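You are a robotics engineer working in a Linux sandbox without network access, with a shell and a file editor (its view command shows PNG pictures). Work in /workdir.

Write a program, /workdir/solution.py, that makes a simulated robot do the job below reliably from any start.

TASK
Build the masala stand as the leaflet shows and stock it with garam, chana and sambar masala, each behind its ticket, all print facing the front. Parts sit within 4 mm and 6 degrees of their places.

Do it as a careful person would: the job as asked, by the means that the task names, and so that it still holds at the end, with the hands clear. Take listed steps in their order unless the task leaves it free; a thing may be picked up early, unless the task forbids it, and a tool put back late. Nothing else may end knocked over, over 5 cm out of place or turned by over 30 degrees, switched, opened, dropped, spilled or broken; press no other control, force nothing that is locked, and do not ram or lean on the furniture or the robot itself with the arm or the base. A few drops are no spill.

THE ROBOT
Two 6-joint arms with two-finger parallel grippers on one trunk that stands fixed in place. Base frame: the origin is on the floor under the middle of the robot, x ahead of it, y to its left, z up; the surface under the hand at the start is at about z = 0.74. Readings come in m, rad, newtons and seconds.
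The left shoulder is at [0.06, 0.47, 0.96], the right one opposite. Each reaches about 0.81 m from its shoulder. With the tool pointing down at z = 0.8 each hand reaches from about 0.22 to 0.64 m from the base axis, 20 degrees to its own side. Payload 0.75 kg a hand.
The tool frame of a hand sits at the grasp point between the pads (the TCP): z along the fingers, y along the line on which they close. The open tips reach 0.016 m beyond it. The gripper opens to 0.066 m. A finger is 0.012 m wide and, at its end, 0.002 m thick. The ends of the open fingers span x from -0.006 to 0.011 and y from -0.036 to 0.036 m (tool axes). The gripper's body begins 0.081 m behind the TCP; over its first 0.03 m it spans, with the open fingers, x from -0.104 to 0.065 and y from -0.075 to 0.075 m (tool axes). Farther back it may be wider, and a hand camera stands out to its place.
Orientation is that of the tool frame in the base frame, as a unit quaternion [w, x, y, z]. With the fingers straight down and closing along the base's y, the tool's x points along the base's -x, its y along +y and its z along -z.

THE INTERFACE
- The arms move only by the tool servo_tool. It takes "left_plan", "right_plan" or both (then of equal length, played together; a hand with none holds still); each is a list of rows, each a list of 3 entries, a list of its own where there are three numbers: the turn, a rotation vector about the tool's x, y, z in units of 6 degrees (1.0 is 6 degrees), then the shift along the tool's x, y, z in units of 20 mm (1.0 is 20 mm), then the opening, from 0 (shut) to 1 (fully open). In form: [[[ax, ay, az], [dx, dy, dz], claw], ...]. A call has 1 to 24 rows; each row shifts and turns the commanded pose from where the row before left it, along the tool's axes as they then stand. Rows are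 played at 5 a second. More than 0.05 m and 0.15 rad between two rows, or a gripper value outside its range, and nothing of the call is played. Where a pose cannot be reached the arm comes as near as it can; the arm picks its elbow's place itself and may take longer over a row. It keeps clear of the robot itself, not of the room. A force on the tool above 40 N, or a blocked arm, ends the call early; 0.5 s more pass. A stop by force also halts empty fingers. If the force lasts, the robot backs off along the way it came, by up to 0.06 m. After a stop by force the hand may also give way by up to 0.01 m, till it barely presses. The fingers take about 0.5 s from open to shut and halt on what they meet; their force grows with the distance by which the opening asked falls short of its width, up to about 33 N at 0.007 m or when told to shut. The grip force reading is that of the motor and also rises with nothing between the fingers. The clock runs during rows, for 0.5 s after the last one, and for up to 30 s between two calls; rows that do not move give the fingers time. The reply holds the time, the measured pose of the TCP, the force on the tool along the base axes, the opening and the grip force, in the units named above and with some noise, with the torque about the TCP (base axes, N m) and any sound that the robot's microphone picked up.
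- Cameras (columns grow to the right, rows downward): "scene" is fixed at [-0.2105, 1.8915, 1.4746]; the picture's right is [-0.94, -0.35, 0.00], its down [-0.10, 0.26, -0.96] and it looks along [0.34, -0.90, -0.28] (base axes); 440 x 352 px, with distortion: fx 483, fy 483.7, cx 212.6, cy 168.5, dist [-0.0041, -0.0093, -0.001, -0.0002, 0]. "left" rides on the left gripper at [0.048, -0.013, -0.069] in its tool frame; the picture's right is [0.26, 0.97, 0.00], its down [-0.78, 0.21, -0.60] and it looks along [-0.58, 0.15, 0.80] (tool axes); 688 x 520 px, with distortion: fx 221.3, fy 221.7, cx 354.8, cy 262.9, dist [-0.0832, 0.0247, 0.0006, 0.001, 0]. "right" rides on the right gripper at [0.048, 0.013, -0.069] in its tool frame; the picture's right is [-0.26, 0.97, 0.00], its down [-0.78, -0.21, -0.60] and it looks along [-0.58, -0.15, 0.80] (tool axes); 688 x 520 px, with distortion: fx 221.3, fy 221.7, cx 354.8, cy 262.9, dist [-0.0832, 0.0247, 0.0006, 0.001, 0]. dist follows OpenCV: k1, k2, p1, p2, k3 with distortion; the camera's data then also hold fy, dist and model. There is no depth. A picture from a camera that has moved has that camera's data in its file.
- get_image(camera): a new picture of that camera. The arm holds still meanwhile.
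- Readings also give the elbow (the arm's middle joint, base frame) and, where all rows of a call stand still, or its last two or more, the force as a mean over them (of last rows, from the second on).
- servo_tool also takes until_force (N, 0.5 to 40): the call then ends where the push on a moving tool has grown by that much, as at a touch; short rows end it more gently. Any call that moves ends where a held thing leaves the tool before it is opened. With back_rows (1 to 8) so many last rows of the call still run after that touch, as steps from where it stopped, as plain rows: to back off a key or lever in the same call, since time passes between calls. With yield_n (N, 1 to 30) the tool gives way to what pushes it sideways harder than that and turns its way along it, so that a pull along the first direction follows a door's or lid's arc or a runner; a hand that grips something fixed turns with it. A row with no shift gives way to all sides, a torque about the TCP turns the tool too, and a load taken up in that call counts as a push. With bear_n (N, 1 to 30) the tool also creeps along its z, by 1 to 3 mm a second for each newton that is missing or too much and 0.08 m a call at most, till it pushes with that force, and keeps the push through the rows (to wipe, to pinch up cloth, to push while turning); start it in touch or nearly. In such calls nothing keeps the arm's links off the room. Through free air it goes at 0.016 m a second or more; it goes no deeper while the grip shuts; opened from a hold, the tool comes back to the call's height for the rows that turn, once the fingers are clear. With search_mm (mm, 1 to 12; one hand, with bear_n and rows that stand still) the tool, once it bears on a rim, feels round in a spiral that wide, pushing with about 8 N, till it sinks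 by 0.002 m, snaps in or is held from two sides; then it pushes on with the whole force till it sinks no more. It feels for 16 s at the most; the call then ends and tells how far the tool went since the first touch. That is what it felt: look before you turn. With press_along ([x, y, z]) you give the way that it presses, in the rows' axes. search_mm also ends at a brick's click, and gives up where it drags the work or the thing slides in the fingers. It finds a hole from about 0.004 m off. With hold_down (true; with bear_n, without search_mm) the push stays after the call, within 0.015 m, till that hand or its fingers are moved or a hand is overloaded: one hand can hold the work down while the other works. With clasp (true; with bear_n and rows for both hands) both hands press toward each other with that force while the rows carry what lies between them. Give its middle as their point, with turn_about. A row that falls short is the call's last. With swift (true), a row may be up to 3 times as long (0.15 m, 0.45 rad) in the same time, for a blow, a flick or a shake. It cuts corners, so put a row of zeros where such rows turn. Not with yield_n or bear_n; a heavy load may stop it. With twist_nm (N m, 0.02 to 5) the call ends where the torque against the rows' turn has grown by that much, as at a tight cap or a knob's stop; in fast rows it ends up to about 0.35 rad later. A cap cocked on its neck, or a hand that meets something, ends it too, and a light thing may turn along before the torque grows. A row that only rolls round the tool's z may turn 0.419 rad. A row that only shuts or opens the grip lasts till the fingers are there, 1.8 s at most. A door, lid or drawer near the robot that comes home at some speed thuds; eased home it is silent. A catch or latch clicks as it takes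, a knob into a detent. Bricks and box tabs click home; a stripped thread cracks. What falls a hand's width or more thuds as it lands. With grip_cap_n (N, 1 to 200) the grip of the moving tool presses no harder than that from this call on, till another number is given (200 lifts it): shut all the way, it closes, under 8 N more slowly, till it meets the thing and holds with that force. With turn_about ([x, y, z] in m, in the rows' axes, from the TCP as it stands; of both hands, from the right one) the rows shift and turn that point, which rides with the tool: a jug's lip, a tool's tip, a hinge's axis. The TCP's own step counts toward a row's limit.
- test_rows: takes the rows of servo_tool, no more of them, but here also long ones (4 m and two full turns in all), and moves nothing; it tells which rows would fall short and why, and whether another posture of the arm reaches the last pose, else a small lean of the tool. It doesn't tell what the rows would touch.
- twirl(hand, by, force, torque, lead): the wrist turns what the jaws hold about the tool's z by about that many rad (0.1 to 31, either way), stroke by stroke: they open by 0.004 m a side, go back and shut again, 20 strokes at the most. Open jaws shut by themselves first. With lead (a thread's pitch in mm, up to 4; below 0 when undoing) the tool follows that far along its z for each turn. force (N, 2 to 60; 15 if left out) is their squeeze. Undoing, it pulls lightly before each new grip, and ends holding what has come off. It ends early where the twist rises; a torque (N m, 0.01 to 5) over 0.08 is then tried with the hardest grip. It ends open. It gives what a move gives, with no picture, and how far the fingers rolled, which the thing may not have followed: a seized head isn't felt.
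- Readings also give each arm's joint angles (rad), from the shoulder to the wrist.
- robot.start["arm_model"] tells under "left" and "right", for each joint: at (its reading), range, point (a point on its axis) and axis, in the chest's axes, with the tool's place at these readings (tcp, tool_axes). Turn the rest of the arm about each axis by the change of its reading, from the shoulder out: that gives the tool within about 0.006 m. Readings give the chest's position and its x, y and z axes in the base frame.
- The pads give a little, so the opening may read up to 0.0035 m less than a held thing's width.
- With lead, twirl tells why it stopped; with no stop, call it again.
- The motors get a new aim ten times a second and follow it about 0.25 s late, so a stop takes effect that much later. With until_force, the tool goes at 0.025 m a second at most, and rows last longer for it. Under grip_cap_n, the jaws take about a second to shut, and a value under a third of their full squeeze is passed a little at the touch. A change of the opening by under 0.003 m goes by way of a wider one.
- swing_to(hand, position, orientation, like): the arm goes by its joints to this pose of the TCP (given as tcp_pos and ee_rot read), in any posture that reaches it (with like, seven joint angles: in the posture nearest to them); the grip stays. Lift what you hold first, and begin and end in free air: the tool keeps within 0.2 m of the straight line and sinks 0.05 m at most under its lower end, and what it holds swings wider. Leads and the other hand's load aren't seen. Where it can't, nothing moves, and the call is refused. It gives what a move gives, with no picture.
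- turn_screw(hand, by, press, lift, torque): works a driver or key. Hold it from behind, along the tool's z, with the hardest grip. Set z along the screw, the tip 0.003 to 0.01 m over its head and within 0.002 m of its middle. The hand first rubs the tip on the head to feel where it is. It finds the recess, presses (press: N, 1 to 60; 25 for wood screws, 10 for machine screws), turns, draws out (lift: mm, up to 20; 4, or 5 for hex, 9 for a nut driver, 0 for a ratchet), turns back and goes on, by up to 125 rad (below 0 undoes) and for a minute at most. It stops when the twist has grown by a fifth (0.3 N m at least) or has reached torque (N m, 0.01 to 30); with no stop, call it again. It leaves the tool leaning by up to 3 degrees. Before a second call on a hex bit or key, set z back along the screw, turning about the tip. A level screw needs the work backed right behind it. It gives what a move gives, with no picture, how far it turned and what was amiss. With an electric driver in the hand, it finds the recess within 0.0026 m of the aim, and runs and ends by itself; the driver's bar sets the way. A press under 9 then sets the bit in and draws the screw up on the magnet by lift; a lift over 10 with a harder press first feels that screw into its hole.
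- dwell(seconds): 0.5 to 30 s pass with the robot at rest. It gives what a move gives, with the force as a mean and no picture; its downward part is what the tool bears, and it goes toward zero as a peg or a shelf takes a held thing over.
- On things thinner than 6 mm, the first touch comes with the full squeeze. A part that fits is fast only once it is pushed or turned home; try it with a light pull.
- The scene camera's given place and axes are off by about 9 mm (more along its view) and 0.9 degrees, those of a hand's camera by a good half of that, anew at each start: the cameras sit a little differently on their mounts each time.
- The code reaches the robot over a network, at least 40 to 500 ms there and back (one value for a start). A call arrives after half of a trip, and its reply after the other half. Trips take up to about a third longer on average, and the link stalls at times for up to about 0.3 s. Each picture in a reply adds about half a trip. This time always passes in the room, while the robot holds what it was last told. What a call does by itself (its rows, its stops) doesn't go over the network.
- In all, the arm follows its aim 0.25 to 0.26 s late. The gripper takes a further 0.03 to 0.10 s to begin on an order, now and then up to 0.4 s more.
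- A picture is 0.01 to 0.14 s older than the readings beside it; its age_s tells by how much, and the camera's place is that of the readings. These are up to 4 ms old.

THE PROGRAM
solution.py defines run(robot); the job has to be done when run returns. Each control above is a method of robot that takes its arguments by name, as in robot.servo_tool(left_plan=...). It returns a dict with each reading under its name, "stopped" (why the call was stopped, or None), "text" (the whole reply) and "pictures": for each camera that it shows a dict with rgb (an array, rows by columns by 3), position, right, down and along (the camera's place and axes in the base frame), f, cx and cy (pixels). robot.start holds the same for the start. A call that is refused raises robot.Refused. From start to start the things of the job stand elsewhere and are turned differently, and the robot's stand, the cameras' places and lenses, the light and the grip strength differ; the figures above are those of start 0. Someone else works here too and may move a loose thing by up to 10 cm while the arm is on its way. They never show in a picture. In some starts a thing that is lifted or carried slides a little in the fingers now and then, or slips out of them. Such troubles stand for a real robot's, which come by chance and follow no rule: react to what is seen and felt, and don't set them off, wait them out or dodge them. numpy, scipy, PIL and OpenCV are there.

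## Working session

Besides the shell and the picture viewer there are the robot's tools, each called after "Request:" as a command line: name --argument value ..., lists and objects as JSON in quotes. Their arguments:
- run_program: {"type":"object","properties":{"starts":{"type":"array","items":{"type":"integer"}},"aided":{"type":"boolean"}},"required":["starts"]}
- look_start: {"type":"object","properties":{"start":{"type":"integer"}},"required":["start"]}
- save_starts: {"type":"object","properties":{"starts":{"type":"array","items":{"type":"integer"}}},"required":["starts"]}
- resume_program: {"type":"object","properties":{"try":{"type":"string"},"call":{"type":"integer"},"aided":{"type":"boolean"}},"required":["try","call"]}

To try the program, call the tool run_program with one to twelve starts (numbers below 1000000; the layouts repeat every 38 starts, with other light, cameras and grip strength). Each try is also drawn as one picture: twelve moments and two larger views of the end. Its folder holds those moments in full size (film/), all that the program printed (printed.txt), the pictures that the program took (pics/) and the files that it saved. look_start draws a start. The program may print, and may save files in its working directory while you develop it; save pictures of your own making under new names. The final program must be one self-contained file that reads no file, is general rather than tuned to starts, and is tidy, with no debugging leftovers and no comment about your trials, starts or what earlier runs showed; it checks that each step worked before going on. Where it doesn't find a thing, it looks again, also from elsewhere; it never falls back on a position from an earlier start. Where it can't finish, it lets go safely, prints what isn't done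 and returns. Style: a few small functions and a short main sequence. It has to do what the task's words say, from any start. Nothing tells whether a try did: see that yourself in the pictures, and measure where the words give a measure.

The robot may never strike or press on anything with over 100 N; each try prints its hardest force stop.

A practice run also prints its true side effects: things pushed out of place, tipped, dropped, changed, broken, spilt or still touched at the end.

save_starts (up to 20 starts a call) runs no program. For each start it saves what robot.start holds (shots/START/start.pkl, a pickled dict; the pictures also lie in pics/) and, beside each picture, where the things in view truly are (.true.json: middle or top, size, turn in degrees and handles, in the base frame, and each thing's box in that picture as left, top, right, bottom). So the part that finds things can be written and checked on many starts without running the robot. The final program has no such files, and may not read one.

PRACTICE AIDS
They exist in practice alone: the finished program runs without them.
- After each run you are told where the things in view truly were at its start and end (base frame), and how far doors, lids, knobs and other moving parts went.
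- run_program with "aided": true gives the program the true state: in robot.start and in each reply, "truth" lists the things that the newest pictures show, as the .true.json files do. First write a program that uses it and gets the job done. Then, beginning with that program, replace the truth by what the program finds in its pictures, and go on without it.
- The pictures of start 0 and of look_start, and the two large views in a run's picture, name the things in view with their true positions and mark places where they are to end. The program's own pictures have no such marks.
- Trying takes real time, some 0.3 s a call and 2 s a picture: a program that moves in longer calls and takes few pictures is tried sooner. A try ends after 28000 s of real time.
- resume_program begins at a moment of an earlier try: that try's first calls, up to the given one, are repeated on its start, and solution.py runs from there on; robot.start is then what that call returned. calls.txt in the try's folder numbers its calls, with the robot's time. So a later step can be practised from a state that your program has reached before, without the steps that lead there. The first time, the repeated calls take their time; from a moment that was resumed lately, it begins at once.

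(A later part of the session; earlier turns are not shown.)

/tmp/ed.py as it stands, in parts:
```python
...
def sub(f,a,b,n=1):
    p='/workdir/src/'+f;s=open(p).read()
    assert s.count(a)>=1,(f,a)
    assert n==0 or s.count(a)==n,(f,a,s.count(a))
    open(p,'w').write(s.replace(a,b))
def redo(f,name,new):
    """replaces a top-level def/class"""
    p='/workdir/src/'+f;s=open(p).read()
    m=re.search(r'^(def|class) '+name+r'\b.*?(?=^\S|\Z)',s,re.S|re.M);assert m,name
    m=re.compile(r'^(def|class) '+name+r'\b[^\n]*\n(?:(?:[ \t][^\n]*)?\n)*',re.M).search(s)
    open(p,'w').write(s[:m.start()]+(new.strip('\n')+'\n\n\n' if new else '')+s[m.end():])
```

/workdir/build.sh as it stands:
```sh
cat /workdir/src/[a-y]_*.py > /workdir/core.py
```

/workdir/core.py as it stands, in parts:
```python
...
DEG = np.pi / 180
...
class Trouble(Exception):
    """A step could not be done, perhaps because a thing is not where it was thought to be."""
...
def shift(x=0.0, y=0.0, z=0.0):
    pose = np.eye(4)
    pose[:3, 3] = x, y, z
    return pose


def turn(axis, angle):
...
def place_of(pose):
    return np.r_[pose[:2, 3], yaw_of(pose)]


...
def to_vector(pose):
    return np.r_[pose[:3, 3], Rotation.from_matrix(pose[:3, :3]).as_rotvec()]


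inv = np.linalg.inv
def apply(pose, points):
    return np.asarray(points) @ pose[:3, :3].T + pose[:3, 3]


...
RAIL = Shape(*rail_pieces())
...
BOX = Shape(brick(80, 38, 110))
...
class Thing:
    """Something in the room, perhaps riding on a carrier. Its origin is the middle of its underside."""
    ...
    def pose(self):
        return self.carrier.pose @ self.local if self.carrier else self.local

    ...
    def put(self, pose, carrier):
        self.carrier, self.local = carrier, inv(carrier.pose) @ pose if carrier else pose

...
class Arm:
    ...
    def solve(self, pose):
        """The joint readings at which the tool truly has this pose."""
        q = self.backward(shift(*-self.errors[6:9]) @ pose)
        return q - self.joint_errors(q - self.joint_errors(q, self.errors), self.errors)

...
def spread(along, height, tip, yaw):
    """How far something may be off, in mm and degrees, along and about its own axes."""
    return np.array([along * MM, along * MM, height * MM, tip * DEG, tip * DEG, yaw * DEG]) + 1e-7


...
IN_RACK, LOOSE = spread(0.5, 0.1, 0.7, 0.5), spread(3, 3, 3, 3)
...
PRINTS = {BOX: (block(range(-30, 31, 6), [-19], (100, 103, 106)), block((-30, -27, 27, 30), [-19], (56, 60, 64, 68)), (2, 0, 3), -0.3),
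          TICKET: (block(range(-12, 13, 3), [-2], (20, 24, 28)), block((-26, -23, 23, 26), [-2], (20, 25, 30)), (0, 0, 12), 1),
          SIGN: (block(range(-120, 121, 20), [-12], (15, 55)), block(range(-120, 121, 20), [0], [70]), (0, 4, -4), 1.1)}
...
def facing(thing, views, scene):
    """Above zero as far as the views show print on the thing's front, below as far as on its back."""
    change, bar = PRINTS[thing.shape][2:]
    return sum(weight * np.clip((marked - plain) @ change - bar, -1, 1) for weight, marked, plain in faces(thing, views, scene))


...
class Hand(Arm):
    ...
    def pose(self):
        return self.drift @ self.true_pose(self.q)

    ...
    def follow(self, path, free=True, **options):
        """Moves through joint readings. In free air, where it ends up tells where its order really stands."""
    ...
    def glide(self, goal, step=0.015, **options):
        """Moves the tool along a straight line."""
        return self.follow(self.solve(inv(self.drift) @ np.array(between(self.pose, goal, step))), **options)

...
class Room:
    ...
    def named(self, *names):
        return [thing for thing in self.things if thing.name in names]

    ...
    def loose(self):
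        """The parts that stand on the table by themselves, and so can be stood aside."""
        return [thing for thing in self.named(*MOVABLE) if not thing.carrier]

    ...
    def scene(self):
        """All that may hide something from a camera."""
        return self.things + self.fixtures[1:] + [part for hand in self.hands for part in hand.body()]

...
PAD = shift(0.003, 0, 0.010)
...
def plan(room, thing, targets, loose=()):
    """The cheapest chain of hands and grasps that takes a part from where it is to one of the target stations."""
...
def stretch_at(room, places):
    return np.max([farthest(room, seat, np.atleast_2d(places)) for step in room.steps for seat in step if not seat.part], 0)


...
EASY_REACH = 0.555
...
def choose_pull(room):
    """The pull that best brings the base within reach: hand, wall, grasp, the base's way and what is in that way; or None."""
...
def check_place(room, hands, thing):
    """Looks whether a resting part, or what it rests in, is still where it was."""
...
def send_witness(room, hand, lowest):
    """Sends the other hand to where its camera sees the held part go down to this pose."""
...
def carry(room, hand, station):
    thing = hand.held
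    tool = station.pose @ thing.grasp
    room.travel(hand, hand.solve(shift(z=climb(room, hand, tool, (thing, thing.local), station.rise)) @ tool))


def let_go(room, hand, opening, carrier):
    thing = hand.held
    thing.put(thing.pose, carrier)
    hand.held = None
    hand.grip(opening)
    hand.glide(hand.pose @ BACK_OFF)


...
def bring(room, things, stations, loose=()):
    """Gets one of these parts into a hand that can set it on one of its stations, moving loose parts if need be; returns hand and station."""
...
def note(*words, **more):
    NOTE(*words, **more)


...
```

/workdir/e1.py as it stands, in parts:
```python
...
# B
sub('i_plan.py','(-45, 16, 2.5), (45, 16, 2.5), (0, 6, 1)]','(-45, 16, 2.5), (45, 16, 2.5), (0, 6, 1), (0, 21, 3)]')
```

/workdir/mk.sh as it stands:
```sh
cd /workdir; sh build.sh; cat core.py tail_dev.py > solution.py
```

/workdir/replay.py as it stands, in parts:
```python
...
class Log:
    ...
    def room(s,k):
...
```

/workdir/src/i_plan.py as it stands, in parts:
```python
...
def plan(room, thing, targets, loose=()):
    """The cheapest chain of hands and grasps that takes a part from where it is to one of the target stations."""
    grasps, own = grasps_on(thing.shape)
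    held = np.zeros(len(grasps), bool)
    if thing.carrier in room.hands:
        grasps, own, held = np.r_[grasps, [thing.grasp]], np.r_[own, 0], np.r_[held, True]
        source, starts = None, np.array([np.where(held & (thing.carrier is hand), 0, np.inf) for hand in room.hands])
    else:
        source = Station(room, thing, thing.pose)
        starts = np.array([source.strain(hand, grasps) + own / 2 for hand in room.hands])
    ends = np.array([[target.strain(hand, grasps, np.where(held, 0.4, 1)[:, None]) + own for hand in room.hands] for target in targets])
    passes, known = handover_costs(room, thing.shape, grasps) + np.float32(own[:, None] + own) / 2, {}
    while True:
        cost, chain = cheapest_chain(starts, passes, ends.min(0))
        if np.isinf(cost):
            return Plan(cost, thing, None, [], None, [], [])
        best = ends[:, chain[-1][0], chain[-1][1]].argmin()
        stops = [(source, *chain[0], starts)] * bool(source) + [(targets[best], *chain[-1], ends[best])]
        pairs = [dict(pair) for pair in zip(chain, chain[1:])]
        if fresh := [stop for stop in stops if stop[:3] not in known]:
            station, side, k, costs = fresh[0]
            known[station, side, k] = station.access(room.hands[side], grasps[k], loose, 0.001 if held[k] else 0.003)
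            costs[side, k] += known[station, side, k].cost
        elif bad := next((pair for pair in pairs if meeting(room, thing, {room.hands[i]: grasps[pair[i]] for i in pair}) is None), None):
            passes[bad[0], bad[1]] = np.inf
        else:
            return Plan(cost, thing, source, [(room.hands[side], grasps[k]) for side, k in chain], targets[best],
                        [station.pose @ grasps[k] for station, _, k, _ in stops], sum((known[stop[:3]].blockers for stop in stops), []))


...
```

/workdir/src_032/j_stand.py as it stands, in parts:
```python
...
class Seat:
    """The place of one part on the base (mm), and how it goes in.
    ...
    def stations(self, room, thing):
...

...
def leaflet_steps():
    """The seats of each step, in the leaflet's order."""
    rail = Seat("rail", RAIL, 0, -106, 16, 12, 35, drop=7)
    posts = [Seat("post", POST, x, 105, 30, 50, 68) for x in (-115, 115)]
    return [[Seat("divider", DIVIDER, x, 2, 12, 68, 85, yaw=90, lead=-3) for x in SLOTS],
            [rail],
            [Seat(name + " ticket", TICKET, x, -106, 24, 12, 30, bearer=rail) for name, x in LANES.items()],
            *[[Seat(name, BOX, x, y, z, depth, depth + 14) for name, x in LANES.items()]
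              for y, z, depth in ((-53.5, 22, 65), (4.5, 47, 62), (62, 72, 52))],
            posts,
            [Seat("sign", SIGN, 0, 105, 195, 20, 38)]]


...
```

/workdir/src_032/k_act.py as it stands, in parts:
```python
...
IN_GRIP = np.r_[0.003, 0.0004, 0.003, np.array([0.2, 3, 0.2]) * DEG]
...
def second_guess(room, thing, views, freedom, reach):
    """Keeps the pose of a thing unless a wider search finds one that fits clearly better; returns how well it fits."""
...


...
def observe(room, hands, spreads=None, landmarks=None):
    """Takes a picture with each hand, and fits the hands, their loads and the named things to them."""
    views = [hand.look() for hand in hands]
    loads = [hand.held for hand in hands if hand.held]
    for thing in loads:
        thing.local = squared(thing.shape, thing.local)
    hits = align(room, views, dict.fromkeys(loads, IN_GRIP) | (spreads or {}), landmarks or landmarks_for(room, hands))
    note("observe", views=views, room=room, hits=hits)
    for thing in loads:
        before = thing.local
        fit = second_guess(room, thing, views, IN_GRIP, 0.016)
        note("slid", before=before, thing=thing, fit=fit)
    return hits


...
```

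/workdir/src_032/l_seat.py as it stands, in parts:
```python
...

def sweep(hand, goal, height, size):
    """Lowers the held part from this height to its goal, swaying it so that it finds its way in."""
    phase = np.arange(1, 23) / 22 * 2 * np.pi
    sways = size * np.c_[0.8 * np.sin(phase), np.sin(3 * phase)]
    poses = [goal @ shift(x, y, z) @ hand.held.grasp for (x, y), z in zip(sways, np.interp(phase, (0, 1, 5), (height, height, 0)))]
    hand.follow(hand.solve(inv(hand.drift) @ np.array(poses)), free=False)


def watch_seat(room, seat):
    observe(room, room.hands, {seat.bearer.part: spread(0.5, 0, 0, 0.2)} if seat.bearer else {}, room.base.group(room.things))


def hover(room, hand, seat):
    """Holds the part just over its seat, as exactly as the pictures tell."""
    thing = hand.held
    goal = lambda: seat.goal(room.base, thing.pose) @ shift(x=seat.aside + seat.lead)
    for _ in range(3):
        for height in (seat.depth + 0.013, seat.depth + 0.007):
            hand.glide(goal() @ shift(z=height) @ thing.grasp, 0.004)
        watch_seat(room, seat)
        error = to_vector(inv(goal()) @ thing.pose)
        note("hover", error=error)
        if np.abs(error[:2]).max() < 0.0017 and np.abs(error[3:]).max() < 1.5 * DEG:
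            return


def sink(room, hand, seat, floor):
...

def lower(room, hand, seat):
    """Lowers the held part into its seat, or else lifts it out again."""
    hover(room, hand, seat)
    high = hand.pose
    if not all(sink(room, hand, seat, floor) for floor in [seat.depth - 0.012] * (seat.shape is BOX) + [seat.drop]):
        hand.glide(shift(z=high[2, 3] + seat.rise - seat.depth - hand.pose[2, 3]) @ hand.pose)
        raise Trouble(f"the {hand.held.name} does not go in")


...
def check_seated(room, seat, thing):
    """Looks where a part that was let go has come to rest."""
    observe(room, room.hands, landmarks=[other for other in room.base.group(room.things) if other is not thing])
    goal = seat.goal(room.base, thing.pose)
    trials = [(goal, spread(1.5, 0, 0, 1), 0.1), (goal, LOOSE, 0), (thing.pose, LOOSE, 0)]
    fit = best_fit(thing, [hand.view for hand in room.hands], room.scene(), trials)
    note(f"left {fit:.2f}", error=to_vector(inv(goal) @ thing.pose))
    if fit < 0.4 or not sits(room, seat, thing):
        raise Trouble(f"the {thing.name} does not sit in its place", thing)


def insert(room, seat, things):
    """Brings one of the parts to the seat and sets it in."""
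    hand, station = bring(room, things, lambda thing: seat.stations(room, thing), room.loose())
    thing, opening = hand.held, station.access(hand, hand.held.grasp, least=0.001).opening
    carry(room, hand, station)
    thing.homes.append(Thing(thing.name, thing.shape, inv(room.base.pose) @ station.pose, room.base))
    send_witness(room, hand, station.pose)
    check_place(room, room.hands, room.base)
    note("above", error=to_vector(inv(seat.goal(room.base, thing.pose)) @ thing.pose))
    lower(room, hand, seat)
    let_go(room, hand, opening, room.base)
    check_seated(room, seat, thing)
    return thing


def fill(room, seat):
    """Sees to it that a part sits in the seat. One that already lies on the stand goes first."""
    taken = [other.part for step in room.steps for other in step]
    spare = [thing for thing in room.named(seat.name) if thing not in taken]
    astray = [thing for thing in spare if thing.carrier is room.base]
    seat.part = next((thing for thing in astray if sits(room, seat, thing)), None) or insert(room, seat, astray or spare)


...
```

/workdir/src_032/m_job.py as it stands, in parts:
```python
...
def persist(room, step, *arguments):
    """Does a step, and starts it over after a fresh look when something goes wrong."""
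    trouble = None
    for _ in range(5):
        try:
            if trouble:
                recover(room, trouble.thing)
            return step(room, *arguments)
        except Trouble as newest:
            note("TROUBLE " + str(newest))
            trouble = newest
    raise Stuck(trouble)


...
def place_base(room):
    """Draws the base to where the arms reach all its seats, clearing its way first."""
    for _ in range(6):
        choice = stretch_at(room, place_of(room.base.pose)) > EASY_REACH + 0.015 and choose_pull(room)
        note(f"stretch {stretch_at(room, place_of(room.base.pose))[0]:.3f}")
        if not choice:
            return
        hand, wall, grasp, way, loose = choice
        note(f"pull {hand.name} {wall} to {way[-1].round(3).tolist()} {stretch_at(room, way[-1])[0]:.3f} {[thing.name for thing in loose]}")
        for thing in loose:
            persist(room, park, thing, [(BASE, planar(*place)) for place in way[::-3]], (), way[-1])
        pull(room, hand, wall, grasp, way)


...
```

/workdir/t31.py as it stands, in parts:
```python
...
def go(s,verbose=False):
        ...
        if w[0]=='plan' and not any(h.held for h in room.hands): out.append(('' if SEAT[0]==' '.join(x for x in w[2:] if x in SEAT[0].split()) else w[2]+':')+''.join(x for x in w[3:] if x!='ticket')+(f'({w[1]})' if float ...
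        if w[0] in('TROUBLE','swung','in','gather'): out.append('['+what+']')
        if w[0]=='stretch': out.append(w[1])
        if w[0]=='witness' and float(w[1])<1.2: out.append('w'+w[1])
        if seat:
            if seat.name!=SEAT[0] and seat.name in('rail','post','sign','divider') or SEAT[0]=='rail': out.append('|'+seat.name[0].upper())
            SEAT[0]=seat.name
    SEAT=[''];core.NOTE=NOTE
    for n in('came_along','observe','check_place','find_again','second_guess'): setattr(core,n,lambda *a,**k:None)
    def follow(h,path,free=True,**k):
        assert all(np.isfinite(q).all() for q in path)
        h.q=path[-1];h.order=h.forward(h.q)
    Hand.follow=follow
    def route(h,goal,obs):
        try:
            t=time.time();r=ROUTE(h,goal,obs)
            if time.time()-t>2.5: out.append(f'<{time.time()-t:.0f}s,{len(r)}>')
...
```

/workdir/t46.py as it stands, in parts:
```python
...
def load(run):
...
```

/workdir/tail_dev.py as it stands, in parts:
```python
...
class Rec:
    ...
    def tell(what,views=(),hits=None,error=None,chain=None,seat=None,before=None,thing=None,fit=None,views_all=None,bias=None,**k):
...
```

```bash
cd /workdir; cat > e2.py <<'E'
from ed import *
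redo('l_seat.py','sweep','''
def sweep(hand, goal, height, size):
    """Lowers the held part from this height to its goal, swaying it so that it finds its way in."""
    phase = np.arange(1, 23) / 22 * 2 * np.pi
    sways = size * np.c_[0.8 * np.sin(phase), np.sin(3 * phase)]
    poses = [goal @ shift(x, y, z) @ hand.held.grasp for (x, y), z in zip(sways, np.interp(phase, (0, 1, 5), (height, height, 0)))]
    hand.follow(hand.solve(inv(hand.drift) @ np.array(poses)), free=False)


def foot_moves(shape, pose):
    """How far this pose moves each corner of a part's underside."""
    feet = shape.corners[shape.corners[:, 2] < 0.003] * (1, 1, 0)
    return apply(pose, feet) - feet
''')
redo('l_seat.py','hover','''
def hover(room, hand, seat):
    """Holds the part just over its seat, as exactly as the pictures tell."""
    thing = hand.held
    goal = lambda: seat.goal(room.base, thing.pose) @ shift(x=seat.aside + seat.lead)
    for _ in range(3):
        for height in (seat.depth + 0.013, seat.depth + 0.007):
            hand.glide(goal() @ shift(z=height) @ thing.grasp, 0.004)
        watch_seat(room, seat)
        error = inv(goal()) @ thing.pose
        note("hover", error=to_vector(error))
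        if np.abs(foot_moves(thing.shape, error)[:, :2]).max() < 0.0019 and np.abs(to_vector(error)[3:]).max() < 1.5 * DEG:
            return
''')
redo('l_seat.py','sink','''
def sink(room, hand, seat, floor, unloaded):
    """Lowers the held part to this height over its seat in short steps, swaying it where it catches; returns whether it got there.

    A part has caught when the upward force exceeds the unloaded one. Without that, slow headway is the arm's friction."""
    thing, catches, bias = hand.held, 0, np.zeros(3)
    error = lambda: inv(seat.goal(room.base, thing.pose)) @ thing.pose
    offset, highest = lambda: to_vector(error()), lambda: foot_moves(thing.shape, error())[:, 2].max()
    for _ in range(24):
        height, top = offset()[2], highest()
        sideways = (seat.aside + seat.lead) * (height > seat.depth - 0.008) + bool(catches) * np.clip(offset()[4] / 20, -0.0015, 0.0015)
        target = np.array([sideways, 0, max(height - (0.006 if catches else 0.009), floor - (0.001 if floor else 0.003))])
        goal = seat.goal(room.base, thing.pose) @ shift(*target - bias)
        if catches:
            sweep(hand, goal, top + 0.003 - target[2] + bias[2], (0.002 + 0.0005 * catches) * (-1) ** catches)
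        else:
            hand.glide(goal @ thing.grasp, 0.003, free=False)
        note("sweep" if catches else "down", error=offset(), bias=bias)
        pressed, slow, miss = hand.force[2] - unloaded > 5.5, offset()[2] > height - 0.003, offset()[:3] - target
        bias = (bias + 0.5 * (miss - miss.clip(-0.001, 0.001))).clip(-0.004, (0.004, 0.004, bias[2] / 2 if pressed else 0.01))
        if pressed or slow or offset()[2] < floor + 0.002:
            watch_seat(room, seat)
            note("stuck" if pressed or slow else "there", error=offset())
            if offset()[2] < floor + (0.0045 if pressed or not floor else 0.003) and highest() < seat.depth - 0.002:
                return True
        catches = catches + 1 if pressed or catches and highest() > top - 0.003 else 0
        if catches > 4 or abs(offset()[4]) > 6 * DEG:
            break
    seat.aside = np.clip(seat.aside + 0.0015 * np.sign(offset()[4]), -0.003, 0.003)
    return False
''')
redo('l_seat.py','lower','''
def lower(room, hand, seat):
    """Lowers the held part into its seat, or else lifts it out again."""
    high, unloaded = hand.pose, hand.force[2]
    if not all(sink(room, hand, seat, floor, unloaded) for floor in [seat.depth - 0.012] * (seat.shape is BOX) + [seat.drop]):
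        hand.glide(shift(z=high[2, 3] + seat.rise - seat.depth - hand.pose[2, 3]) @ hand.pose)
        raise Trouble(f"the {hand.held.name} does not go in")
''')
sub('l_seat.py','trials = [(goal, spread(1.5, 0, 0, 1), 0.1), (goal, LOOSE, 0)','trials = [(goal, spread(1.5, 0, 0, 1), 0.1), (goal, spread(1.5, 0, 3, 1), 0.05), (goal, LOOSE, 0)')
redo('l_seat.py','insert','''
def insert(room, seat, things):
    """Brings one of the parts to the seat and sets it in."""
    hand, station = bring(room, things, lambda thing: seat.stations(room, thing), room.loose())
    thing = hand.held
    carry(room, hand, station)
    thing.homes.append(Thing(thing.name, thing.shape, inv(room.base.pose) @ station.pose, room.base))
    send_witness(room, hand, station.pose)
    check_place(room, room.hands, room.base)
    note("above", error=to_vector(inv(seat.goal(room.base, thing.pose)) @ thing.pose))
    if thing.shape is BOX and facing(thing, [each.view for each in room.hands], room.scene()) < -2:
        thing.local = thing.local @ turn(2, np.pi)
        raise Trouble(f"the {thing.name} shows its back")
    hover(room, hand, seat)
    access = station.access(hand, thing.grasp, least=0)
    if np.isinf(access.cost):
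        raise Trouble(f"the {thing.name} has slid too far in the fingers")
    lower(room, hand, seat)
    let_go(room, hand, access.opening, room.base)
    check_seated(room, seat, thing)
    return thing
''')
sub('j_stand.py','rail = Seat("rail", RAIL, 0, -106, 16, 12, 35, drop=7)','rail = Seat("rail", RAIL, 0, -106, 16, 14, 35, drop=7)')
sub('i_plan.py','0.001 if held[k] else 0.003)','0.001 if held[k] or station is source and thing.carrier is room.base else 0.003)')
E
python e2.py; grep -n "station.access" src/*.py; grep -h "pull\b\|stretch\|!! " runs/032_*/printed.txt | cut -c1-150 | head -90
```

```text
src/i_plan.py:137:            known[station, side, k] = station.access(room.hands[side], grasps[k], loose, 0.001 if held[k] or station is source and thing.carrier is room.base else 0.003)
src/k_act.py:169:    opening, rack = station.access(hand, grasp).opening, thing.carrier
src/k_act.py:218:    opening = station.access(hand, thing.grasp, least=0.001).opening
src/l_seat.py:105:    access = station.access(hand, thing.grasp, least=0)
 68 stretch 0.691
 68 pull left (-22, -83, 30, 14, 0) to [0.38, 0.049, -1.48] 0.554 ['sign', 'rail']
170 stretch 0.551
 64 stretch 0.738
 64 pull right (150.7, 2, 55, 18.6, 90) to [0.399, -0.092, 3.13] 0.547 ['sign', 'rail', 'sambar']
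183 stretch 0.547
 66 stretch 0.716
 66 pull right (22, 33.5, 80, 13, 0) to [0.388, -0.018, 1.589] 0.582 ['sign', 'rail']
97 !! stopped in row 5 (right hand): the held thing left the tool; the commanded pose is now the measured one []
210 stretch 0.579
455 stretch 0.580
 70 stretch 0.759
 70 pull left (-150.7, 62, 80, 18.6, 90) to [0.436, 0.143, 0.026] 0.554 ['sign', 'rail']
172 stretch 0.556
 68 stretch 0.753
 68 pull right (150.7, 2, 55, 18.6, 90) to [0.441, -0.027, 3.094] 0.580 ['sign', 'rail']
171 stretch 0.586
171 pull left (-22, -83, 30, 14, 0) to [0.433, -0.033, 3.12] 0.577 []
237 stretch 0.587
 69 stretch 0.680
 69 pull left (-22, 33.5, 80, 13, 0) to [0.376, 0.055, -1.502] 0.553 ['sign', 'rail']
174 stretch 0.556
 64 stretch 0.744
 64 pull right (150.7, 2, 55, 18.6, 90) to [0.433, -0.127, 3.194] 0.561 ['sign', 'rail']
167 stretch 0.567
 71 stretch 0.731
 71 pull right (150.7, 2, 55, 18.6, 90) to [0.434, -0.029, -3.208] 0.575 ['sign', 'rail']
182 stretch 0.576
182 pull right (70, 33.5, 80, 13, 0) to [0.429, -0.079, 3.168] 0.569 []
247 stretch 0.591
247 pull right (112, 33.5, 80, 13, 0) to [0.423, -0.02, -3.156] 0.575 []
261 !! stopped in row 6 (right hand): the force on the tool passed its limit at 41 N (the readings are from after the stop); the commanded pose is now
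291 stretch 0.588
291 pull right (112, 33.5, 80, 13, 0) to [0.423, -0.026, -3.15] 0.574 []
303 !! stopped in row 6 (right hand): the force on the tool passed its limit at 40 N (the readings are from after the stop); the commanded pose is now
333 stretch 0.588
333 pull right (112, 33.5, 80, 13, 0) to [0.422, -0.025, -3.152] 0.573 []
345 !! stopped in row 5 (right hand): the force on the tool passed its limit at 42 N (the readings are from after the stop); the commanded pose is now
377 stretch 0.588
377 pull right (112, -24.5, 55, 13, 0) to [0.426, -0.024, -3.149] 0.578 []
388 !! stopped in row 5 (right hand): the force on the tool passed its limit at 40 N (the readings are from after the stop); the commanded pose is now
1500 stretch 0.517
 68 stretch 0.699
 68 pull left (-70, -24.5, 55, 13, 0) to [0.387, 0.021, -1.381] 0.559 ['sign', 'rail']
171 stretch 0.571
171 pull right (150.7, -58, 30, 18.6, 90) to [0.395, 0.008, -1.305] 0.561 []
235 stretch 0.564
```

```bash
cd /workdir; cat > e3.py <<'E'
from ed import *
sub('m_job.py','''    """Draws the base to where the arms reach all its seats, clearing its way first."""
    for _ in range(6):
        choice = stretch_at(room, place_of(room.base.pose)) > EASY_REACH + 0.015 and choose_pull(room)
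''','''    """Draws the base to where the arms reach all its seats, clearing its way first. With each pull it asks for less."""
    for excess in (0.015, 0.028, 0.033, 0.037, 0.041, 0.045):
        choice = stretch_at(room, place_of(room.base.pose)) > EASY_REACH + excess and choose_pull(room)
''')
sub('m_job.py','for _ in range(5):\n        try:\n            if trouble','for _ in range(6):\n        try:\n            if trouble')
sub('l_seat.py','''    if thing.shape is BOX and facing(''','''    note(f"facing {facing(thing, [each.view for each in room.hands], room.scene()) if thing.shape in PRINTS else 0:.1f}")
    if thing.shape is BOX and facing(''')
sub('k_act.py','''        before = thing.local
        fit = second_guess(room, thing, views, IN_GRIP, 0.016)
        note("slid", before=before, thing=thing, fit=fit)
''','''        note("slid", before=thing.local, thing=thing, fit=second_guess(room, thing, views, IN_GRIP, 0.016))
        second_guess(room, thing, views, IN_GRIP, 0.016)
''') if 0 else None
E
python e3.py; sh build.sh; cat > t56.py <<'E'
from replay import *
class U(pickle.Unpickler):
    def persistent_load(s,k): return getattr(core,k)
room=U(open('runs/032_start163/t455.pkl','rb')).load()
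rail=room.named('rail')[0];seat=room.steps[1][0]
print(rail.carrier.name,to_vector(inv(seat.goal(room.base,rail.pose))@rail.pose).round(4))
for pose in (rail.pose,seat.goal(room.base,rail.pose),seat.goal(room.base,rail.pose)@shift(z=.014),seat.goal(room.base,rail.pose)@shift(z=.007)@turn(1,-.048)):
    rail.put(pose,room.base)
    p=plan(room,rail,seat.stations(room,rail),room.loose())
    print(p.cost,[(h.name,((g@PAD)[:3,3]*1e3).round(),np.degrees(np.arccos(-g[2,2])).round()) for h,g in p.chain],p.chain and p.source.access(*p.chain[0]))
E
OMP_NUM_THREADS=1 python t56.py; (OMP_NUM_THREADS=1 timeout 250 python t31.py 5 11 > /tmp/a0.txt 2>&1 & OMP_NUM_THREADS=1 timeout 250 python t31.py 28 0 > /tmp/a1.txt 2>&1; wait); cat /tmp/a0.txt /tmp/a1.txt | cut -c1-400 | head -30
```

```text
base [-0. -0.  0. -0. -0. -0.]
2.4652983844472844 [('right', array([ 0.,  0., 16.]), np.float64(20.0))] Access(cost=inf, opening=np.float64(0.034), blockers=[])
12.978714219766818 [('left', array([ 0.,  0., 21.]), np.float64(20.0))] Access(cost=inf, opening=np.float64(0.034), blockers=[])
2.2289761109591755 [('right', array([ 0.,  0., 16.]), np.float64(20.0))] Access(cost=0, opening=np.float64(0.048), blockers=[])
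2.2375843708456875 [('right', array([ 0.,  0., 16.]), np.float64(20.0))] Access(cost=inf, opening=np.float64(0.034), blockers=[])
5 0.734 l r 0.566 |D r r rl rl |R r |S r w0.56 r w0.47 r w0.73 l l w0.99 l l l rl lr lrl(12.9) (inf) [swung] l w1.08 |P r w0.66 rl w0.15 |S l 26s
11 0.715 r r 0.582 |D r r rl r |R r |C r w0.57 rlrl(17.3) w0.68 r w0.69 l l [TROUBLE the sambar shows its back]x3 r w1.03 [TROUBLE the garam shows its back]x2 w1.03 [TROUBLE the garam shows its back]x2 w1.03 [TROUBLE the garam shows its back]x2 [TROUBLE STUCK the garam shows its back] 0.488 r w1.03 [TROUBLE the garam shows its back]x2 w1.03 [TROUBLE the garam shows its back]x2 w1.03 [TROUBLE the g
28 0.731 r l 0.575 |D rlr rl r r |R l |G rl w0.63 rl w0.97 r w0.62 l l l [TROUBLE the sambar shows its back]x6 [TROUBLE STUCK the sambar shows its back] 0.575 0.551 l r lr l lr lrlr(16.2) lr |P r w0.34 r w0.93 |S r 36s
0 0.721 r l r 0.554 |D r r rl r |R l |G r w0.48 r w0.59 r w0.40 l l l l r lr w0.96 r l lr |P r r w0.08 |S r 29s
```

```bash
cd /workdir; sed -i "s/for n in('came_along','observe'/core.facing=lambda *a:0\n    for n in('came_along','observe'/" t31.py; sh mk.sh; python -c "import solution"; cp -r src src_033
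```

```text
(no output)
```

Request:
run_program --starts '[190,196,200,202]' --aided false

```text
start 190: the program ran to its end; ended at 2208 s after 1074 calls; force stops 0; side effects: none; picture: runs/033_start190/film.png
truly, at the start (base frame, m): stepped stand base middle [0.579, -0.065, 0.78], turned -92.0 degrees; lane divider middle [0.576, -0.271, 0.802], turned -91.0 degrees; lane divider middle [0.575, -0.307, 0.802], turned -91.0 degrees; lane divider middle [0.575, -0.343, 0.802], turned -91.0 degrees; lane divider middle [0.574, -0.379, 0.802], turned -91.0 degrees; header post middle [0.434, -0.471, 0.838], turned -72.0 degrees; header post middle [0.482, -0.455, 0.838], turned -72.0 degrees; header sign middle [0.362, -0.059, 0.775], turned -101.0 degrees; ticket rail middle [0.292, -0.05, 0.75], turned -90.0 degrees; price ticket middle [0.34, -0.275, 0.767], turned -86.0 degrees; price ticket middle [0.379, -0.273, 0.767], turned -86.0 degrees; price ticket middle [0.3, -0.278, 0.767], turned -86.0 degrees; organic chana masala box middle [0.296, 0.165, 0.795], turned -133.0 degrees; organic garam masala box middle [0.299, 0.272, 0.795], turned -89.0 degrees; organic sambar masala box middle [0.33, 0.381, 0.795], turned -88.0 degrees; organic garam masala box middle [0.439, 0.216, 0.795], turned -88.0 degrees
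truly, at the end (base frame, m): stepped stand base middle [0.381, -0.037, 0.78], turned -104.0 degrees; lane divider middle [0.415, 0.097, 0.808], turned -104.0 degrees; lane divider middle [0.35, -0.171, 0.808], turned -104.0 degrees; lane divider middle [0.372, -0.082, 0.808], turned -103.0 degrees; lane divider middle [0.393, 0.007, 0.808], turned -104.0 degrees; header post middle [0.456, -0.173, 0.862], turned 76.0 degrees; header post middle [0.51, 0.05, 0.862], turned 76.0 degrees; header sign middle [0.483, -0.063, 0.97], turned -104.0 degrees; ticket rail middle [0.278, -0.012, 0.766], turned 76.0 degrees; price ticket middle [0.3, 0.077, 0.785], turned -103.0 degrees; price ticket middle [0.278, -0.013, 0.785], turned -104.0 degrees; price ticket middle [0.257, -0.102, 0.785], turned -104.0 degrees; organic chana masala box middle [0.386, -0.04, 0.842], turned -104.0 degrees; organic garam masala box middle [0.349, 0.065, 0.817], turned -104.0 degrees; organic sambar masala box middle [0.308, -0.115, 0.817], turned -103.0 degrees; organic garam masala box middle [0.408, 0.048, 0.842], turned -104.0 degrees

start 196: the program ran to its end; ended at 2395 s after 1086 calls; force stops 0; side effects: none; picture: runs/033_start196/film.png
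truly, at the start (base frame, m): stepped stand base middle [0.556, -0.064, 0.78], turned -94.0 degrees; lane divider middle [0.559, -0.287, 0.802], turned -94.0 degrees; lane divider middle [0.556, -0.323, 0.802], turned -94.0 degrees; lane divider middle [0.554, -0.359, 0.802], turned -94.0 degrees; lane divider middle [0.552, -0.395, 0.802], turned -94.0 degrees; header post middle [0.481, -0.467, 0.838], turned -97.0 degrees; header post middle [0.531, -0.473, 0.838], turned -97.0 degrees; header sign middle [0.351, -0.08, 0.775], turned -95.0 degrees; ticket rail middle [0.273, -0.039, 0.75], turned -88.0 degrees; price ticket middle [0.343, -0.312, 0.767], turned -63.0 degrees; price ticket middle [0.378, -0.294, 0.767], turned -63.0 degrees; price ticket middle [0.307, -0.331, 0.767], turned -63.0 degrees; organic chana masala box middle [0.294, 0.212, 0.795], turned -175.0 degrees; organic garam masala box middle [0.29, 0.399, 0.795], turned -109.0 degrees; organic sambar masala box middle [0.375, 0.421, 0.795], turned -101.0 degrees; organic garam masala box middle [0.46, 0.221, 0.795], turned -86.0 degrees
truly, at the end (base frame, m): stepped stand base middle [0.365, -0.062, 0.78], turned -91.0 degrees; lane divider middle [0.37, 0.076, 0.808], turned -91.0 degrees; lane divider middle [0.368, -0.016, 0.808], turned -91.0 degrees; lane divider middle [0.364, -0.2, 0.808], turned -91.0 degrees; lane divider middle [0.366, -0.108, 0.808], turned -91.0 degrees; header post middle [0.472, 0.051, 0.862], turned -91.0 degrees; header post middle [0.468, -0.179, 0.862], turned -91.0 degrees; header sign middle [0.469, -0.063, 0.97], turned -91.0 degrees; ticket rail middle [0.26, -0.059, 0.766], turned -91.0 degrees; price ticket middle [0.26, 0.033, 0.785],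 turned -91.0 degrees; price ticket middle [0.26, -0.059, 0.785], turned -91.0 degrees; price ticket middle [0.258, -0.15, 0.785], turned -91.0 degrees; organic chana masala box middle [0.311, -0.062, 0.817], turned -91.0 degrees; organic garam masala box middle [0.373, 0.029, 0.842], turned -91.0 degrees; organic sambar masala box middle [0.309, -0.151, 0.817], turned -90.0 degrees; organic garam masala box middle [0.314, 0.031, 0.817], turned -91.0 degrees

start 200: the program ran to its end; ended at 2612 s after 1123 calls; force stops 0; side effects: none; picture: runs/033_start200/film.png
truly, at the start (base frame, m): stepped stand base middle [0.545, 0.015, 0.78], turned -80.0 degrees; lane divider middle [0.526, -0.231, 0.802], turned -83.0 degrees; lane divider middle [0.531, -0.267, 0.802], turned -83.0 degrees; lane divider middle [0.535, -0.302, 0.802], turned -83.0 degrees; lane divider middle [0.54, -0.338, 0.802], turned -83.0 degrees; header post middle [0.608, -0.46, 0.838], turned -62.0 degrees; header post middle [0.652, -0.437, 0.838], turned -62.0 degrees; header sign middle [0.366, 0.025, 0.775], turned -91.0 degrees; ticket rail middle [0.302, 0.01, 0.75], turned -84.0 degrees; price ticket middle [0.33, -0.237, 0.767], turned -77.0 degrees; price ticket middle [0.369, -0.228, 0.767], turned -77.0 degrees; price ticket middle [0.292, -0.246, 0.767], turned -77.0 degrees; organic chana masala box middle [0.305, 0.279, 0.795], turned 68.0 degrees; organic garam masala box middle [0.333, 0.508, 0.795], turned -54.0 degrees; organic sambar masala box middle [0.373, 0.401, 0.795], turned -102.0 degrees; organic garam masala box middle [0.488, 0.264, 0.795], turned -88.0 degrees
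truly, at the end (base frame, m): stepped stand base middle [0.399, -0.005, 0.78], turned -98.0 degrees; lane divider middle [0.407, 0.04, 0.808], turned -98.0 degrees; lane divider middle [0.394, -0.051, 0.808], turned -98.0 degrees; lane divider middle [0.382, -0.142, 0.808], turned -98.0 degrees; lane divider middle [0.419, 0.131, 0.808], turned -98.0 degrees; header post middle [0.518, 0.094, 0.862], turned 172.0 degrees; header post middle [0.488, -0.134, 0.862], turned -8.0 degrees; header sign middle [0.503, -0.019, 0.97], turned -98.0 degrees; ticket rail middle [0.294, 0.009, 0.766], turned -98.0 degrees; price ticket middle [0.305, 0.101, 0.785], turned -98.0 degrees; price ticket middle [0.294, 0.01, 0.785], turned -98.0 degrees; price ticket middle [0.281, -0.082, 0.785], turned -97.0 degrees; organic chana masala box middle [0.405, -0.007, 0.842], turned -98.0 degrees; organic garam masala box middle [0.415, 0.086, 0.842], turned -98.0 degrees; organic sambar masala box middle [0.334, -0.091, 0.817], turned -98.0 degrees; organic garam masala box middle [0.357, 0.095, 0.817], turned -98.0 degrees

start 202: the program ran to its end; ended at 2688 s after 1082 calls; force stops 0; side effects: none; picture: runs/033_start202/film.png
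truly, at the start (base frame, m): stepped stand base middle [0.55, 0.151, 0.78], turned -98.0 degrees; lane divider middle [0.527, -0.078, 0.802], turned -87.0 degrees; lane divider middle [0.529, -0.114, 0.802], turned -87.0 degrees; lane divider middle [0.531, -0.15, 0.802], turned -87.0 degrees; lane divider middle [0.532, -0.186, 0.802], turned -87.0 degrees; header post middle [0.596, -0.291, 0.838], turned -103.0 degrees; header post middle [0.644, -0.303, 0.838], turned -103.0 degrees; header sign middle [0.341, 0.147, 0.775], turned -88.0 degrees; ticket rail middle [0.287, 0.135, 0.75], turned -87.0 degrees; price ticket middle [0.341, -0.129, 0.767], turned -74.0 degrees; price ticket middle [0.38, -0.118, 0.767], turned -74.0 degrees; price ticket middle [0.303, -0.141, 0.767], turned -74.0 degrees; organic chana masala box middle [0.301, 0.362, 0.795], turned 76.0 degrees; organic garam masala box middle [0.612, 0.422, 0.795], turned -3.0 degrees; organic sambar masala box middle [0.441, 0.496, 0.795], turned -12.0 degrees; organic garam masala box middle [0.328, 0.479, 0.795], turned 0.0 degrees
truly, at the end (base frame, m): stepped stand base middle [0.379, 0.125, 0.78], turned -95.0 degrees; lane divider middle [0.39, 0.262, 0.808], turned -95.0 degrees; lane divider middle [0.377, 0.079, 0.808], turned -95.0 degrees; lane divider middle [0.385, 0.17, 0.808], turned -95.0 degrees; lane divider middle [0.369, -0.013, 0.808], turned -95.0 degrees; header post middle [0.474, 0.002, 0.862], turned -95.0 degrees; header post middle [0.493, 0.231, 0.862], turned 85.0 degrees; header sign middle [0.483, 0.115, 0.97], turned -95.0 degrees; ticket rail middle [0.273, 0.133, 0.766], turned -95.0 degrees; price ticket middle [0.28, 0.225, 0.785], turned -95.0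 degrees; price ticket middle [0.272, 0.133, 0.785], turned -95.0 degrees; price ticket middle [0.265, 0.041, 0.785], turned -95.0 degrees; organic chana masala box middle [0.38, 0.127, 0.842], turned -95.0 degrees; organic garam masala box middle [0.393, 0.215, 0.842], turned -94.0 degrees; organic sambar masala box middle [0.376, 0.032, 0.842], turned -95.0 degrees; organic garam masala box middle [0.334, 0.22, 0.817], turned -95.0 degrees
```

```bash
cd /workdir; for s in 190 196 200 202; do echo == $s; grep -h "TROUBLE\|!!\|Stopped\|DONE\|Error\|not clear\|gather\|inspect" runs/033_start$s/printed.txt | cut -c1-200; grep -h " facing " runs/033_start$s/printed.txt | awk '{printf "%s ",$3}'; echo; done; python t51.py 033_start190 033_start196 033_start200 033_start202; cat t51.py | head -30
```

```text
== 190
1071 inspect bas:0.79/1445 sig:0.66/1025 div:0.91/252 div:0.81/219 div:0.83/171 div:0.76/182 cha:0.84/225 gar:0.88/164 sam:0.89/173 pos:0.64/102 pos:0.85/77 rai:0.86/892 gar:0.39/459 gar:0.75/424 gar:
1074 DONE
0.0 0.0 0.0 0.0 0.0 3.6 2.7 1.8 0.0 0.0 3.7 0.0 0.0 3.0 0.0 2.5 4.7 0.0 0.0 2.3 
== 196
710 !! stopped in row 7 (right hand): the held thing left the tool; the commanded pose is now the measured one []
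710 TROUBLE the garam slipped out of the fingers || stopped in row 7 (right hand): the held thing left the tool; the commanded pose is now the measured one[]
823 TROUBLE the right hand finds no clear way || 
823 TROUBLE the right hand finds no clear way || 
823 TROUBLE the right hand finds no clear way || 
823 TROUBLE the right hand finds no clear way || 
1083 inspect bas:0.78/1513 sig:0.72/1010 div:0.84/229 div:0.81/197 div:0.70/257 div:0.77/240 cha:0.64/241 gar:0.49/176 sam:0.71/182 pos:0.81/81 pos:0.72/85 rai:0.83/984 gar:0.77/439 gar:0.74/420 gar:0
1086 DONE
0.0 0.0 0.0 0.0 0.0 2.6 1.9 1.4 3.1 2.0 0.0 4.0 0.0 0.0 0.0 0.0 0.0 0.0 0.0 2.5 
== 200
126 !! stopped in row 8 (right hand): the held thing left the tool; the commanded pose is now the measured one []
1120 inspect bas:0.81/1561 sig:0.73/956 div:0.91/269 div:0.85/235 div:0.77/238 div:0.69/220 cha:0.77/205 gar:0.66/206 sam:0.73/213 pos:0.44/61 pos:0.57/64 rai:0.85/1155 gar:0.70/396 gar:0.54/432 gar:0
1123 DONE
0.0 0.0 0.0 0.0 0.0 4.9 5.0 3.9 0.0 0.0 0.0 1.6 0.0 0.0 4.4 0.0 5.6 0.0 0.0 2.7 
== 202
1079 inspect bas:0.82/1470 sig:0.65/815 div:0.91/186 div:0.85/111 div:0.90/212 div:0.84/275 cha:0.76/185 gar:0.74/177 sam:0.80/171 pos:0.11/48 pos:0.81/52 rai:0.78/984 gar:0.79/405 gar:0.63/361 gar:0.
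1082 DONE
0.0 0.0 0.0 0.0 0.0 2.8 3.3 0.0 0.0 0.0 0.0 0.0 0.0 0.0 0.0 0.0 0.4 0.0 0.0 2.1 
033_start190 1.8 3.1 2.7 2.3 8.8 15.3 2.6 8.8 15.6 0.8 6.1 13.8 26.9
033_start196 3.2 3.7 3.7 1.1 7.5 15.9 0.7 7.2 12.7 0.7 5.1 14.3 26.4
033_start200 3.0 3.3 3.1 2.4 10.2 14.9 2.1 11.1 18.5 2.4 10.1 15.1 29.2
033_start202 3.1 2.5 2.6 2.4 6.1 12.1 1.9 6.8 14.7 1.9 5.8 10.7 24.3
"""finished stands: rectified fronts of all printed parts, from the last pictures"""
from t50 import *
rows=[]
for run in sys.argv[1:]:
    log=Log(run);n=int(next(l for l in log.text if ' inspect ' in l).split()[0]);room=log.room(n)
    for h in room.hands: h.drift=np.eye(4)
    ns=[k for k in log.files if k<=n];views=[log.view(room,k) for k in ns[-10:]]
    stand=room.base.group(room.things);align(room,views,{},stand)
    row=np.zeros((112,82*9+62*3+310,3),np.uint8);x=0;txt=[]
    for t in sorted([t for t in stand if t.shape in PRINTS],key=lambda t:(t.shape.high[0],t.local[0,3].round(2),t.local[1,3])):
        R=[(r,side) for v in views for side in(1,-1) if (r:=rect(v,t,side,room.things)) and r[1].mean()>.08]
        F=[r for r,side in R if side>0]
        if F:
            im,vis,w=max(F,key=lambda r:r[2]*r[1].mean());im=np.where(vis[...,None],im,im//4)
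        elif R: im,vis,w=max([r for r,_ in R],key=lambda r:r[2]*r[1].mean());im=np.where(vis[...,None],im,im//4).copy();cv2.putText(im,'BACK',(1,60),0,.5,(255,0,255))
        else: im=np.zeros((5,80,3),np.uint8)
        row[:im.shape[0],x:x+im.shape[1]]=im;x+=im.shape[1]+1;txt.append(f'{facing(t,views,room.things):.1f}')
    rows.append(row);print(run,*txt)
Image.fromarray(np.vstack(rows)).save('v/a.png')
```

View /workdir/v/a.png

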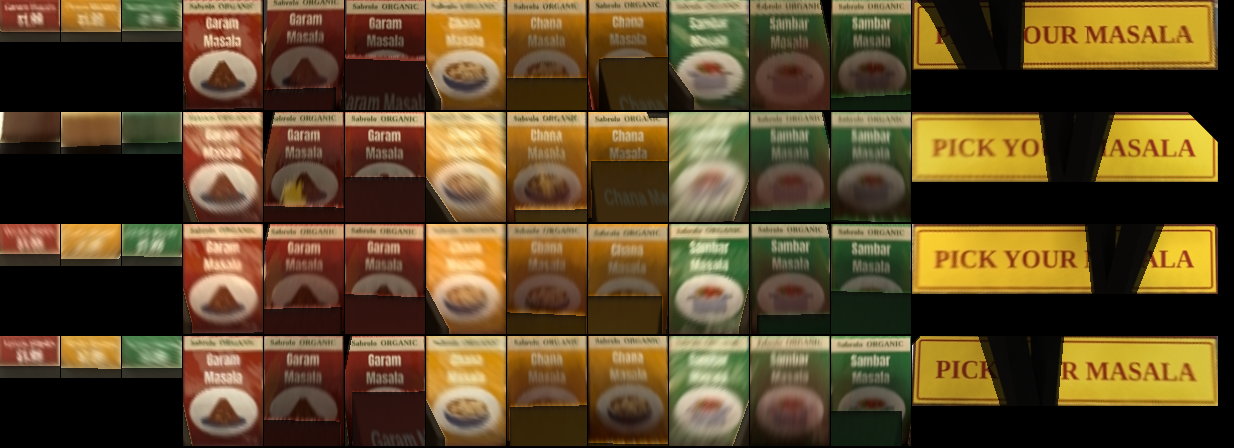

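```bash
cd /workdir; awk '$1>=690 && $1<=850' runs/033_start196/printed.txt | grep -v " down \| o[0-9]" | cut -c1-190 | head -70; awk '$1>=110 && $1<=140' runs/033_start200/printed.txt | cut -c1-190 | head -30
```

```text
694 stuck 1.5 -0.4 0.4 | 0.4 -1.0 0.1 l:w36.5 F0,-0,6
698 left 0.72 -0.0 -0.6 -0.0 | -0.0 -0.0 -0.6 
698 sits -0.0 -0.6 -0.0 | -0.0 -0.0 -0.6 
698 ==== garam [-92.  62.] t=1726 cpu=130
698 plan 2.0 garam r (22,95,60,camup)
704 place garam 0.85 0.2 0.3 -0.0 | -0.0 0.0 -0.2 
708 place garam 0.88 -1.0 -0.5 -0.0 | -0.0 -0.0 0.5 
708 at grasp 0.8 -1.1 -0.1 | -0.3 -0.0 0.1 
710 !! stopped in row 7 (right hand): the held thing left the tool; the commanded pose is now the measured one []
710 TROUBLE the garam slipped out of the fingers || stopped in row 7 (right hand): the held thing left the tool; the commanded pose is now the measured one[]
731 relocated garam True on None tilt 0 49.7 1.0 -68.3 | 0.3 0.4 -2.4 r:w0.0 F-4,-0,-1
731 plan 1.8 garam r (0,95,60,camup)
736 place garam 0.84 -0.2 0.2 0.0 | -0.0 -0.0 -0.1 
740 place garam 0.77 -0.4 -0.5 -0.0 | -0.0 -0.0 0.4 
740 at grasp 0.4 -0.2 1.6 | 0.1 -0.0 -0.2 
742 plan 0.1 garam r (-1,94,60,camup)
749 witness 2.33
753 place base 0.83 -0.3 0.3 0.0 | 0.0 0.0 0.1 r:w36.4 F-4,-5,-2
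753 above 2.1 6.5 108.9 | 0.2 -1.2 -0.2 r:w36.4 F-4,-5,-2
753 facing 0.0
757 hover -1.7 1.4 57.1 | -0.1 1.1 0.1 r:w36.4 F1,0,2
761 there 0.9 1.1 37.9 | 0.5 -0.6 0.3 r:w36.4 F1,-0,1
767 there -0.7 0.5 -1.1 | -0.1 0.3 -0.2 r:w36.4 F-1,-1,3
771 left 0.77 -0.2 0.7 -1.4 | -0.6 0.1 0.3 
771 sits -0.1 1.3 -1.4 | -0.6 0.1 0.3 
771 ==== chana [ 0. 62.] t=1934 cpu=147
771 plan 7.9 chana lr (25,60,60,camdn) (-22,95,10,camdn)
778 place chana 0.84 -2.2 0.4 -0.0 | 0.0 0.0 0.1 
782 place chana 0.94 0.8 0.3 -0.0 | -0.0 -0.0 -0.3 
782 at grasp -0.8 -0.9 1.5 | -0.4 -0.1 -0.3 
784 plan 11.5 chana lrl (22,60,60,camdn) (-22,15,90,camup) (0,95,40,camup)
792 meet -6.2 0.7 6.3 | -0.1 -0.5 1.1 l:w36.7 F1,1,-3
794 meet -2.6 -0.4 -1.2 | 0.2 -0.2 -1.1 l:w36.7 F1,1,-3
796 meet -3.4 0.9 1.1 | 0.1 -0.1 -0.5 l:w36.7 F1,1,-3
801 plan 5.5 chana rl (-18,2,91,camup) (0,95,40,camup)
808 slid chana 0.87 -5.4 0.7 5.7 | 0.0 -0.3 0.0
814 meet -0.7 4.2 3.9 | -0.3 -0.2 0.5 r:w36.4 F-3,-5,-0
816 meet -10.4 -3.3 -2.0 | -0.4 -0.6 1.2 r:w36.4 F-3,-5,-0
818 meet -8.8 -8.9 -2.4 | 0.2 -0.6 0.0 r:w36.4 F-3,-5,-0
823 plan 0.5 chana l (-9,89,39,camup)
823 TROUBLE the right hand finds no clear way || 
823 plan 0.5 chana l (-9,89,39,camup)
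823 TROUBLE the right hand finds no clear way || 
823 plan 0.5 chana l (-9,89,39,camup)
823 TROUBLE the right hand finds no clear way || 
823 plan 0.5 chana l (-9,89,39,camup)
823 TROUBLE the right hand finds no clear way || 
823 plan 0.5 chana l (-9,89,39,camup)
830 witness 2.28
834 place base 0.80 0.3 -0.5 0.0 | 0.0 0.0 -0.1 l:w36.5 F-6,6,0
834 above -3.7 5.3 134.7 | -0.6 1.1 0.4 l:w36.5 F-6,6,0
834 facing 0.0
838 hover -0.0 -1.6 55.8 | -0.1 0.5 -0.6 l:w36.5 F6,-6,0
842 hover 1.8 -0.1 62.6 | 0.4 -0.9 -0.2 l:w36.5 F-1,1,-0
846 hover -2.0 2.6 63.1 | 0.3 0.8 -0.0 l:w36.5 F-4,4,-0
111 o12 r d2/4 base:0.83/427
111 pulled 4.9 7.7 -0.0 | 0.0 0.0 -0.5 r:w12.7 F14,6,-4
113 o13 r d2/3 base:0.82/426
113 pulled 5.5 9.2 -0.0 | 0.0 0.0 -1.6 r:w12.7 F15,4,-3
115 o14 r d2/4 base:0.83/433
115 pulled 4.9 8.9 -0.0 | 0.0 0.0 -3.0 r:w12.8 F16,2,-3
117 o15 r d2/3 base:0.82/435
117 pulled 4.2 10.0 -0.0 | 0.0 0.0 -3.8 r:w12.9 F15,2,-4
119 o16 r d2/4 base:0.80/438
119 pulled 2.4 13.2 -0.0 | 0.0 0.0 -4.3 r:w12.9 F15,2,-2
121 o17 r d2/3 base:0.81/438
121 pulled 1.2 11.1 -0.0 | 0.0 0.0 -5.6 r:w13.4 F16,3,-4
123 o18 r d2/4 base:0.81/445
123 pulled -1.2 13.5 -0.0 | 0.0 0.0 -6.0 r:w13.4 F13,0,-3
125 o19 r d2/5 base:0.82/438
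125 pulled -0.9 12.7 -0.0 | 0.0 0.0 -6.7 r:w13.4 F16,4,-3
126 !! stopped in row 8 (right hand): the held thing left the tool; the commanded pose is now the measured one []
127 o20 r d3/21 base:0.16/429
127 pulled -4.3 18.5 -0.0 | 0.0 0.0 -6.3 r:w0.0 F-2,-1,-0
```

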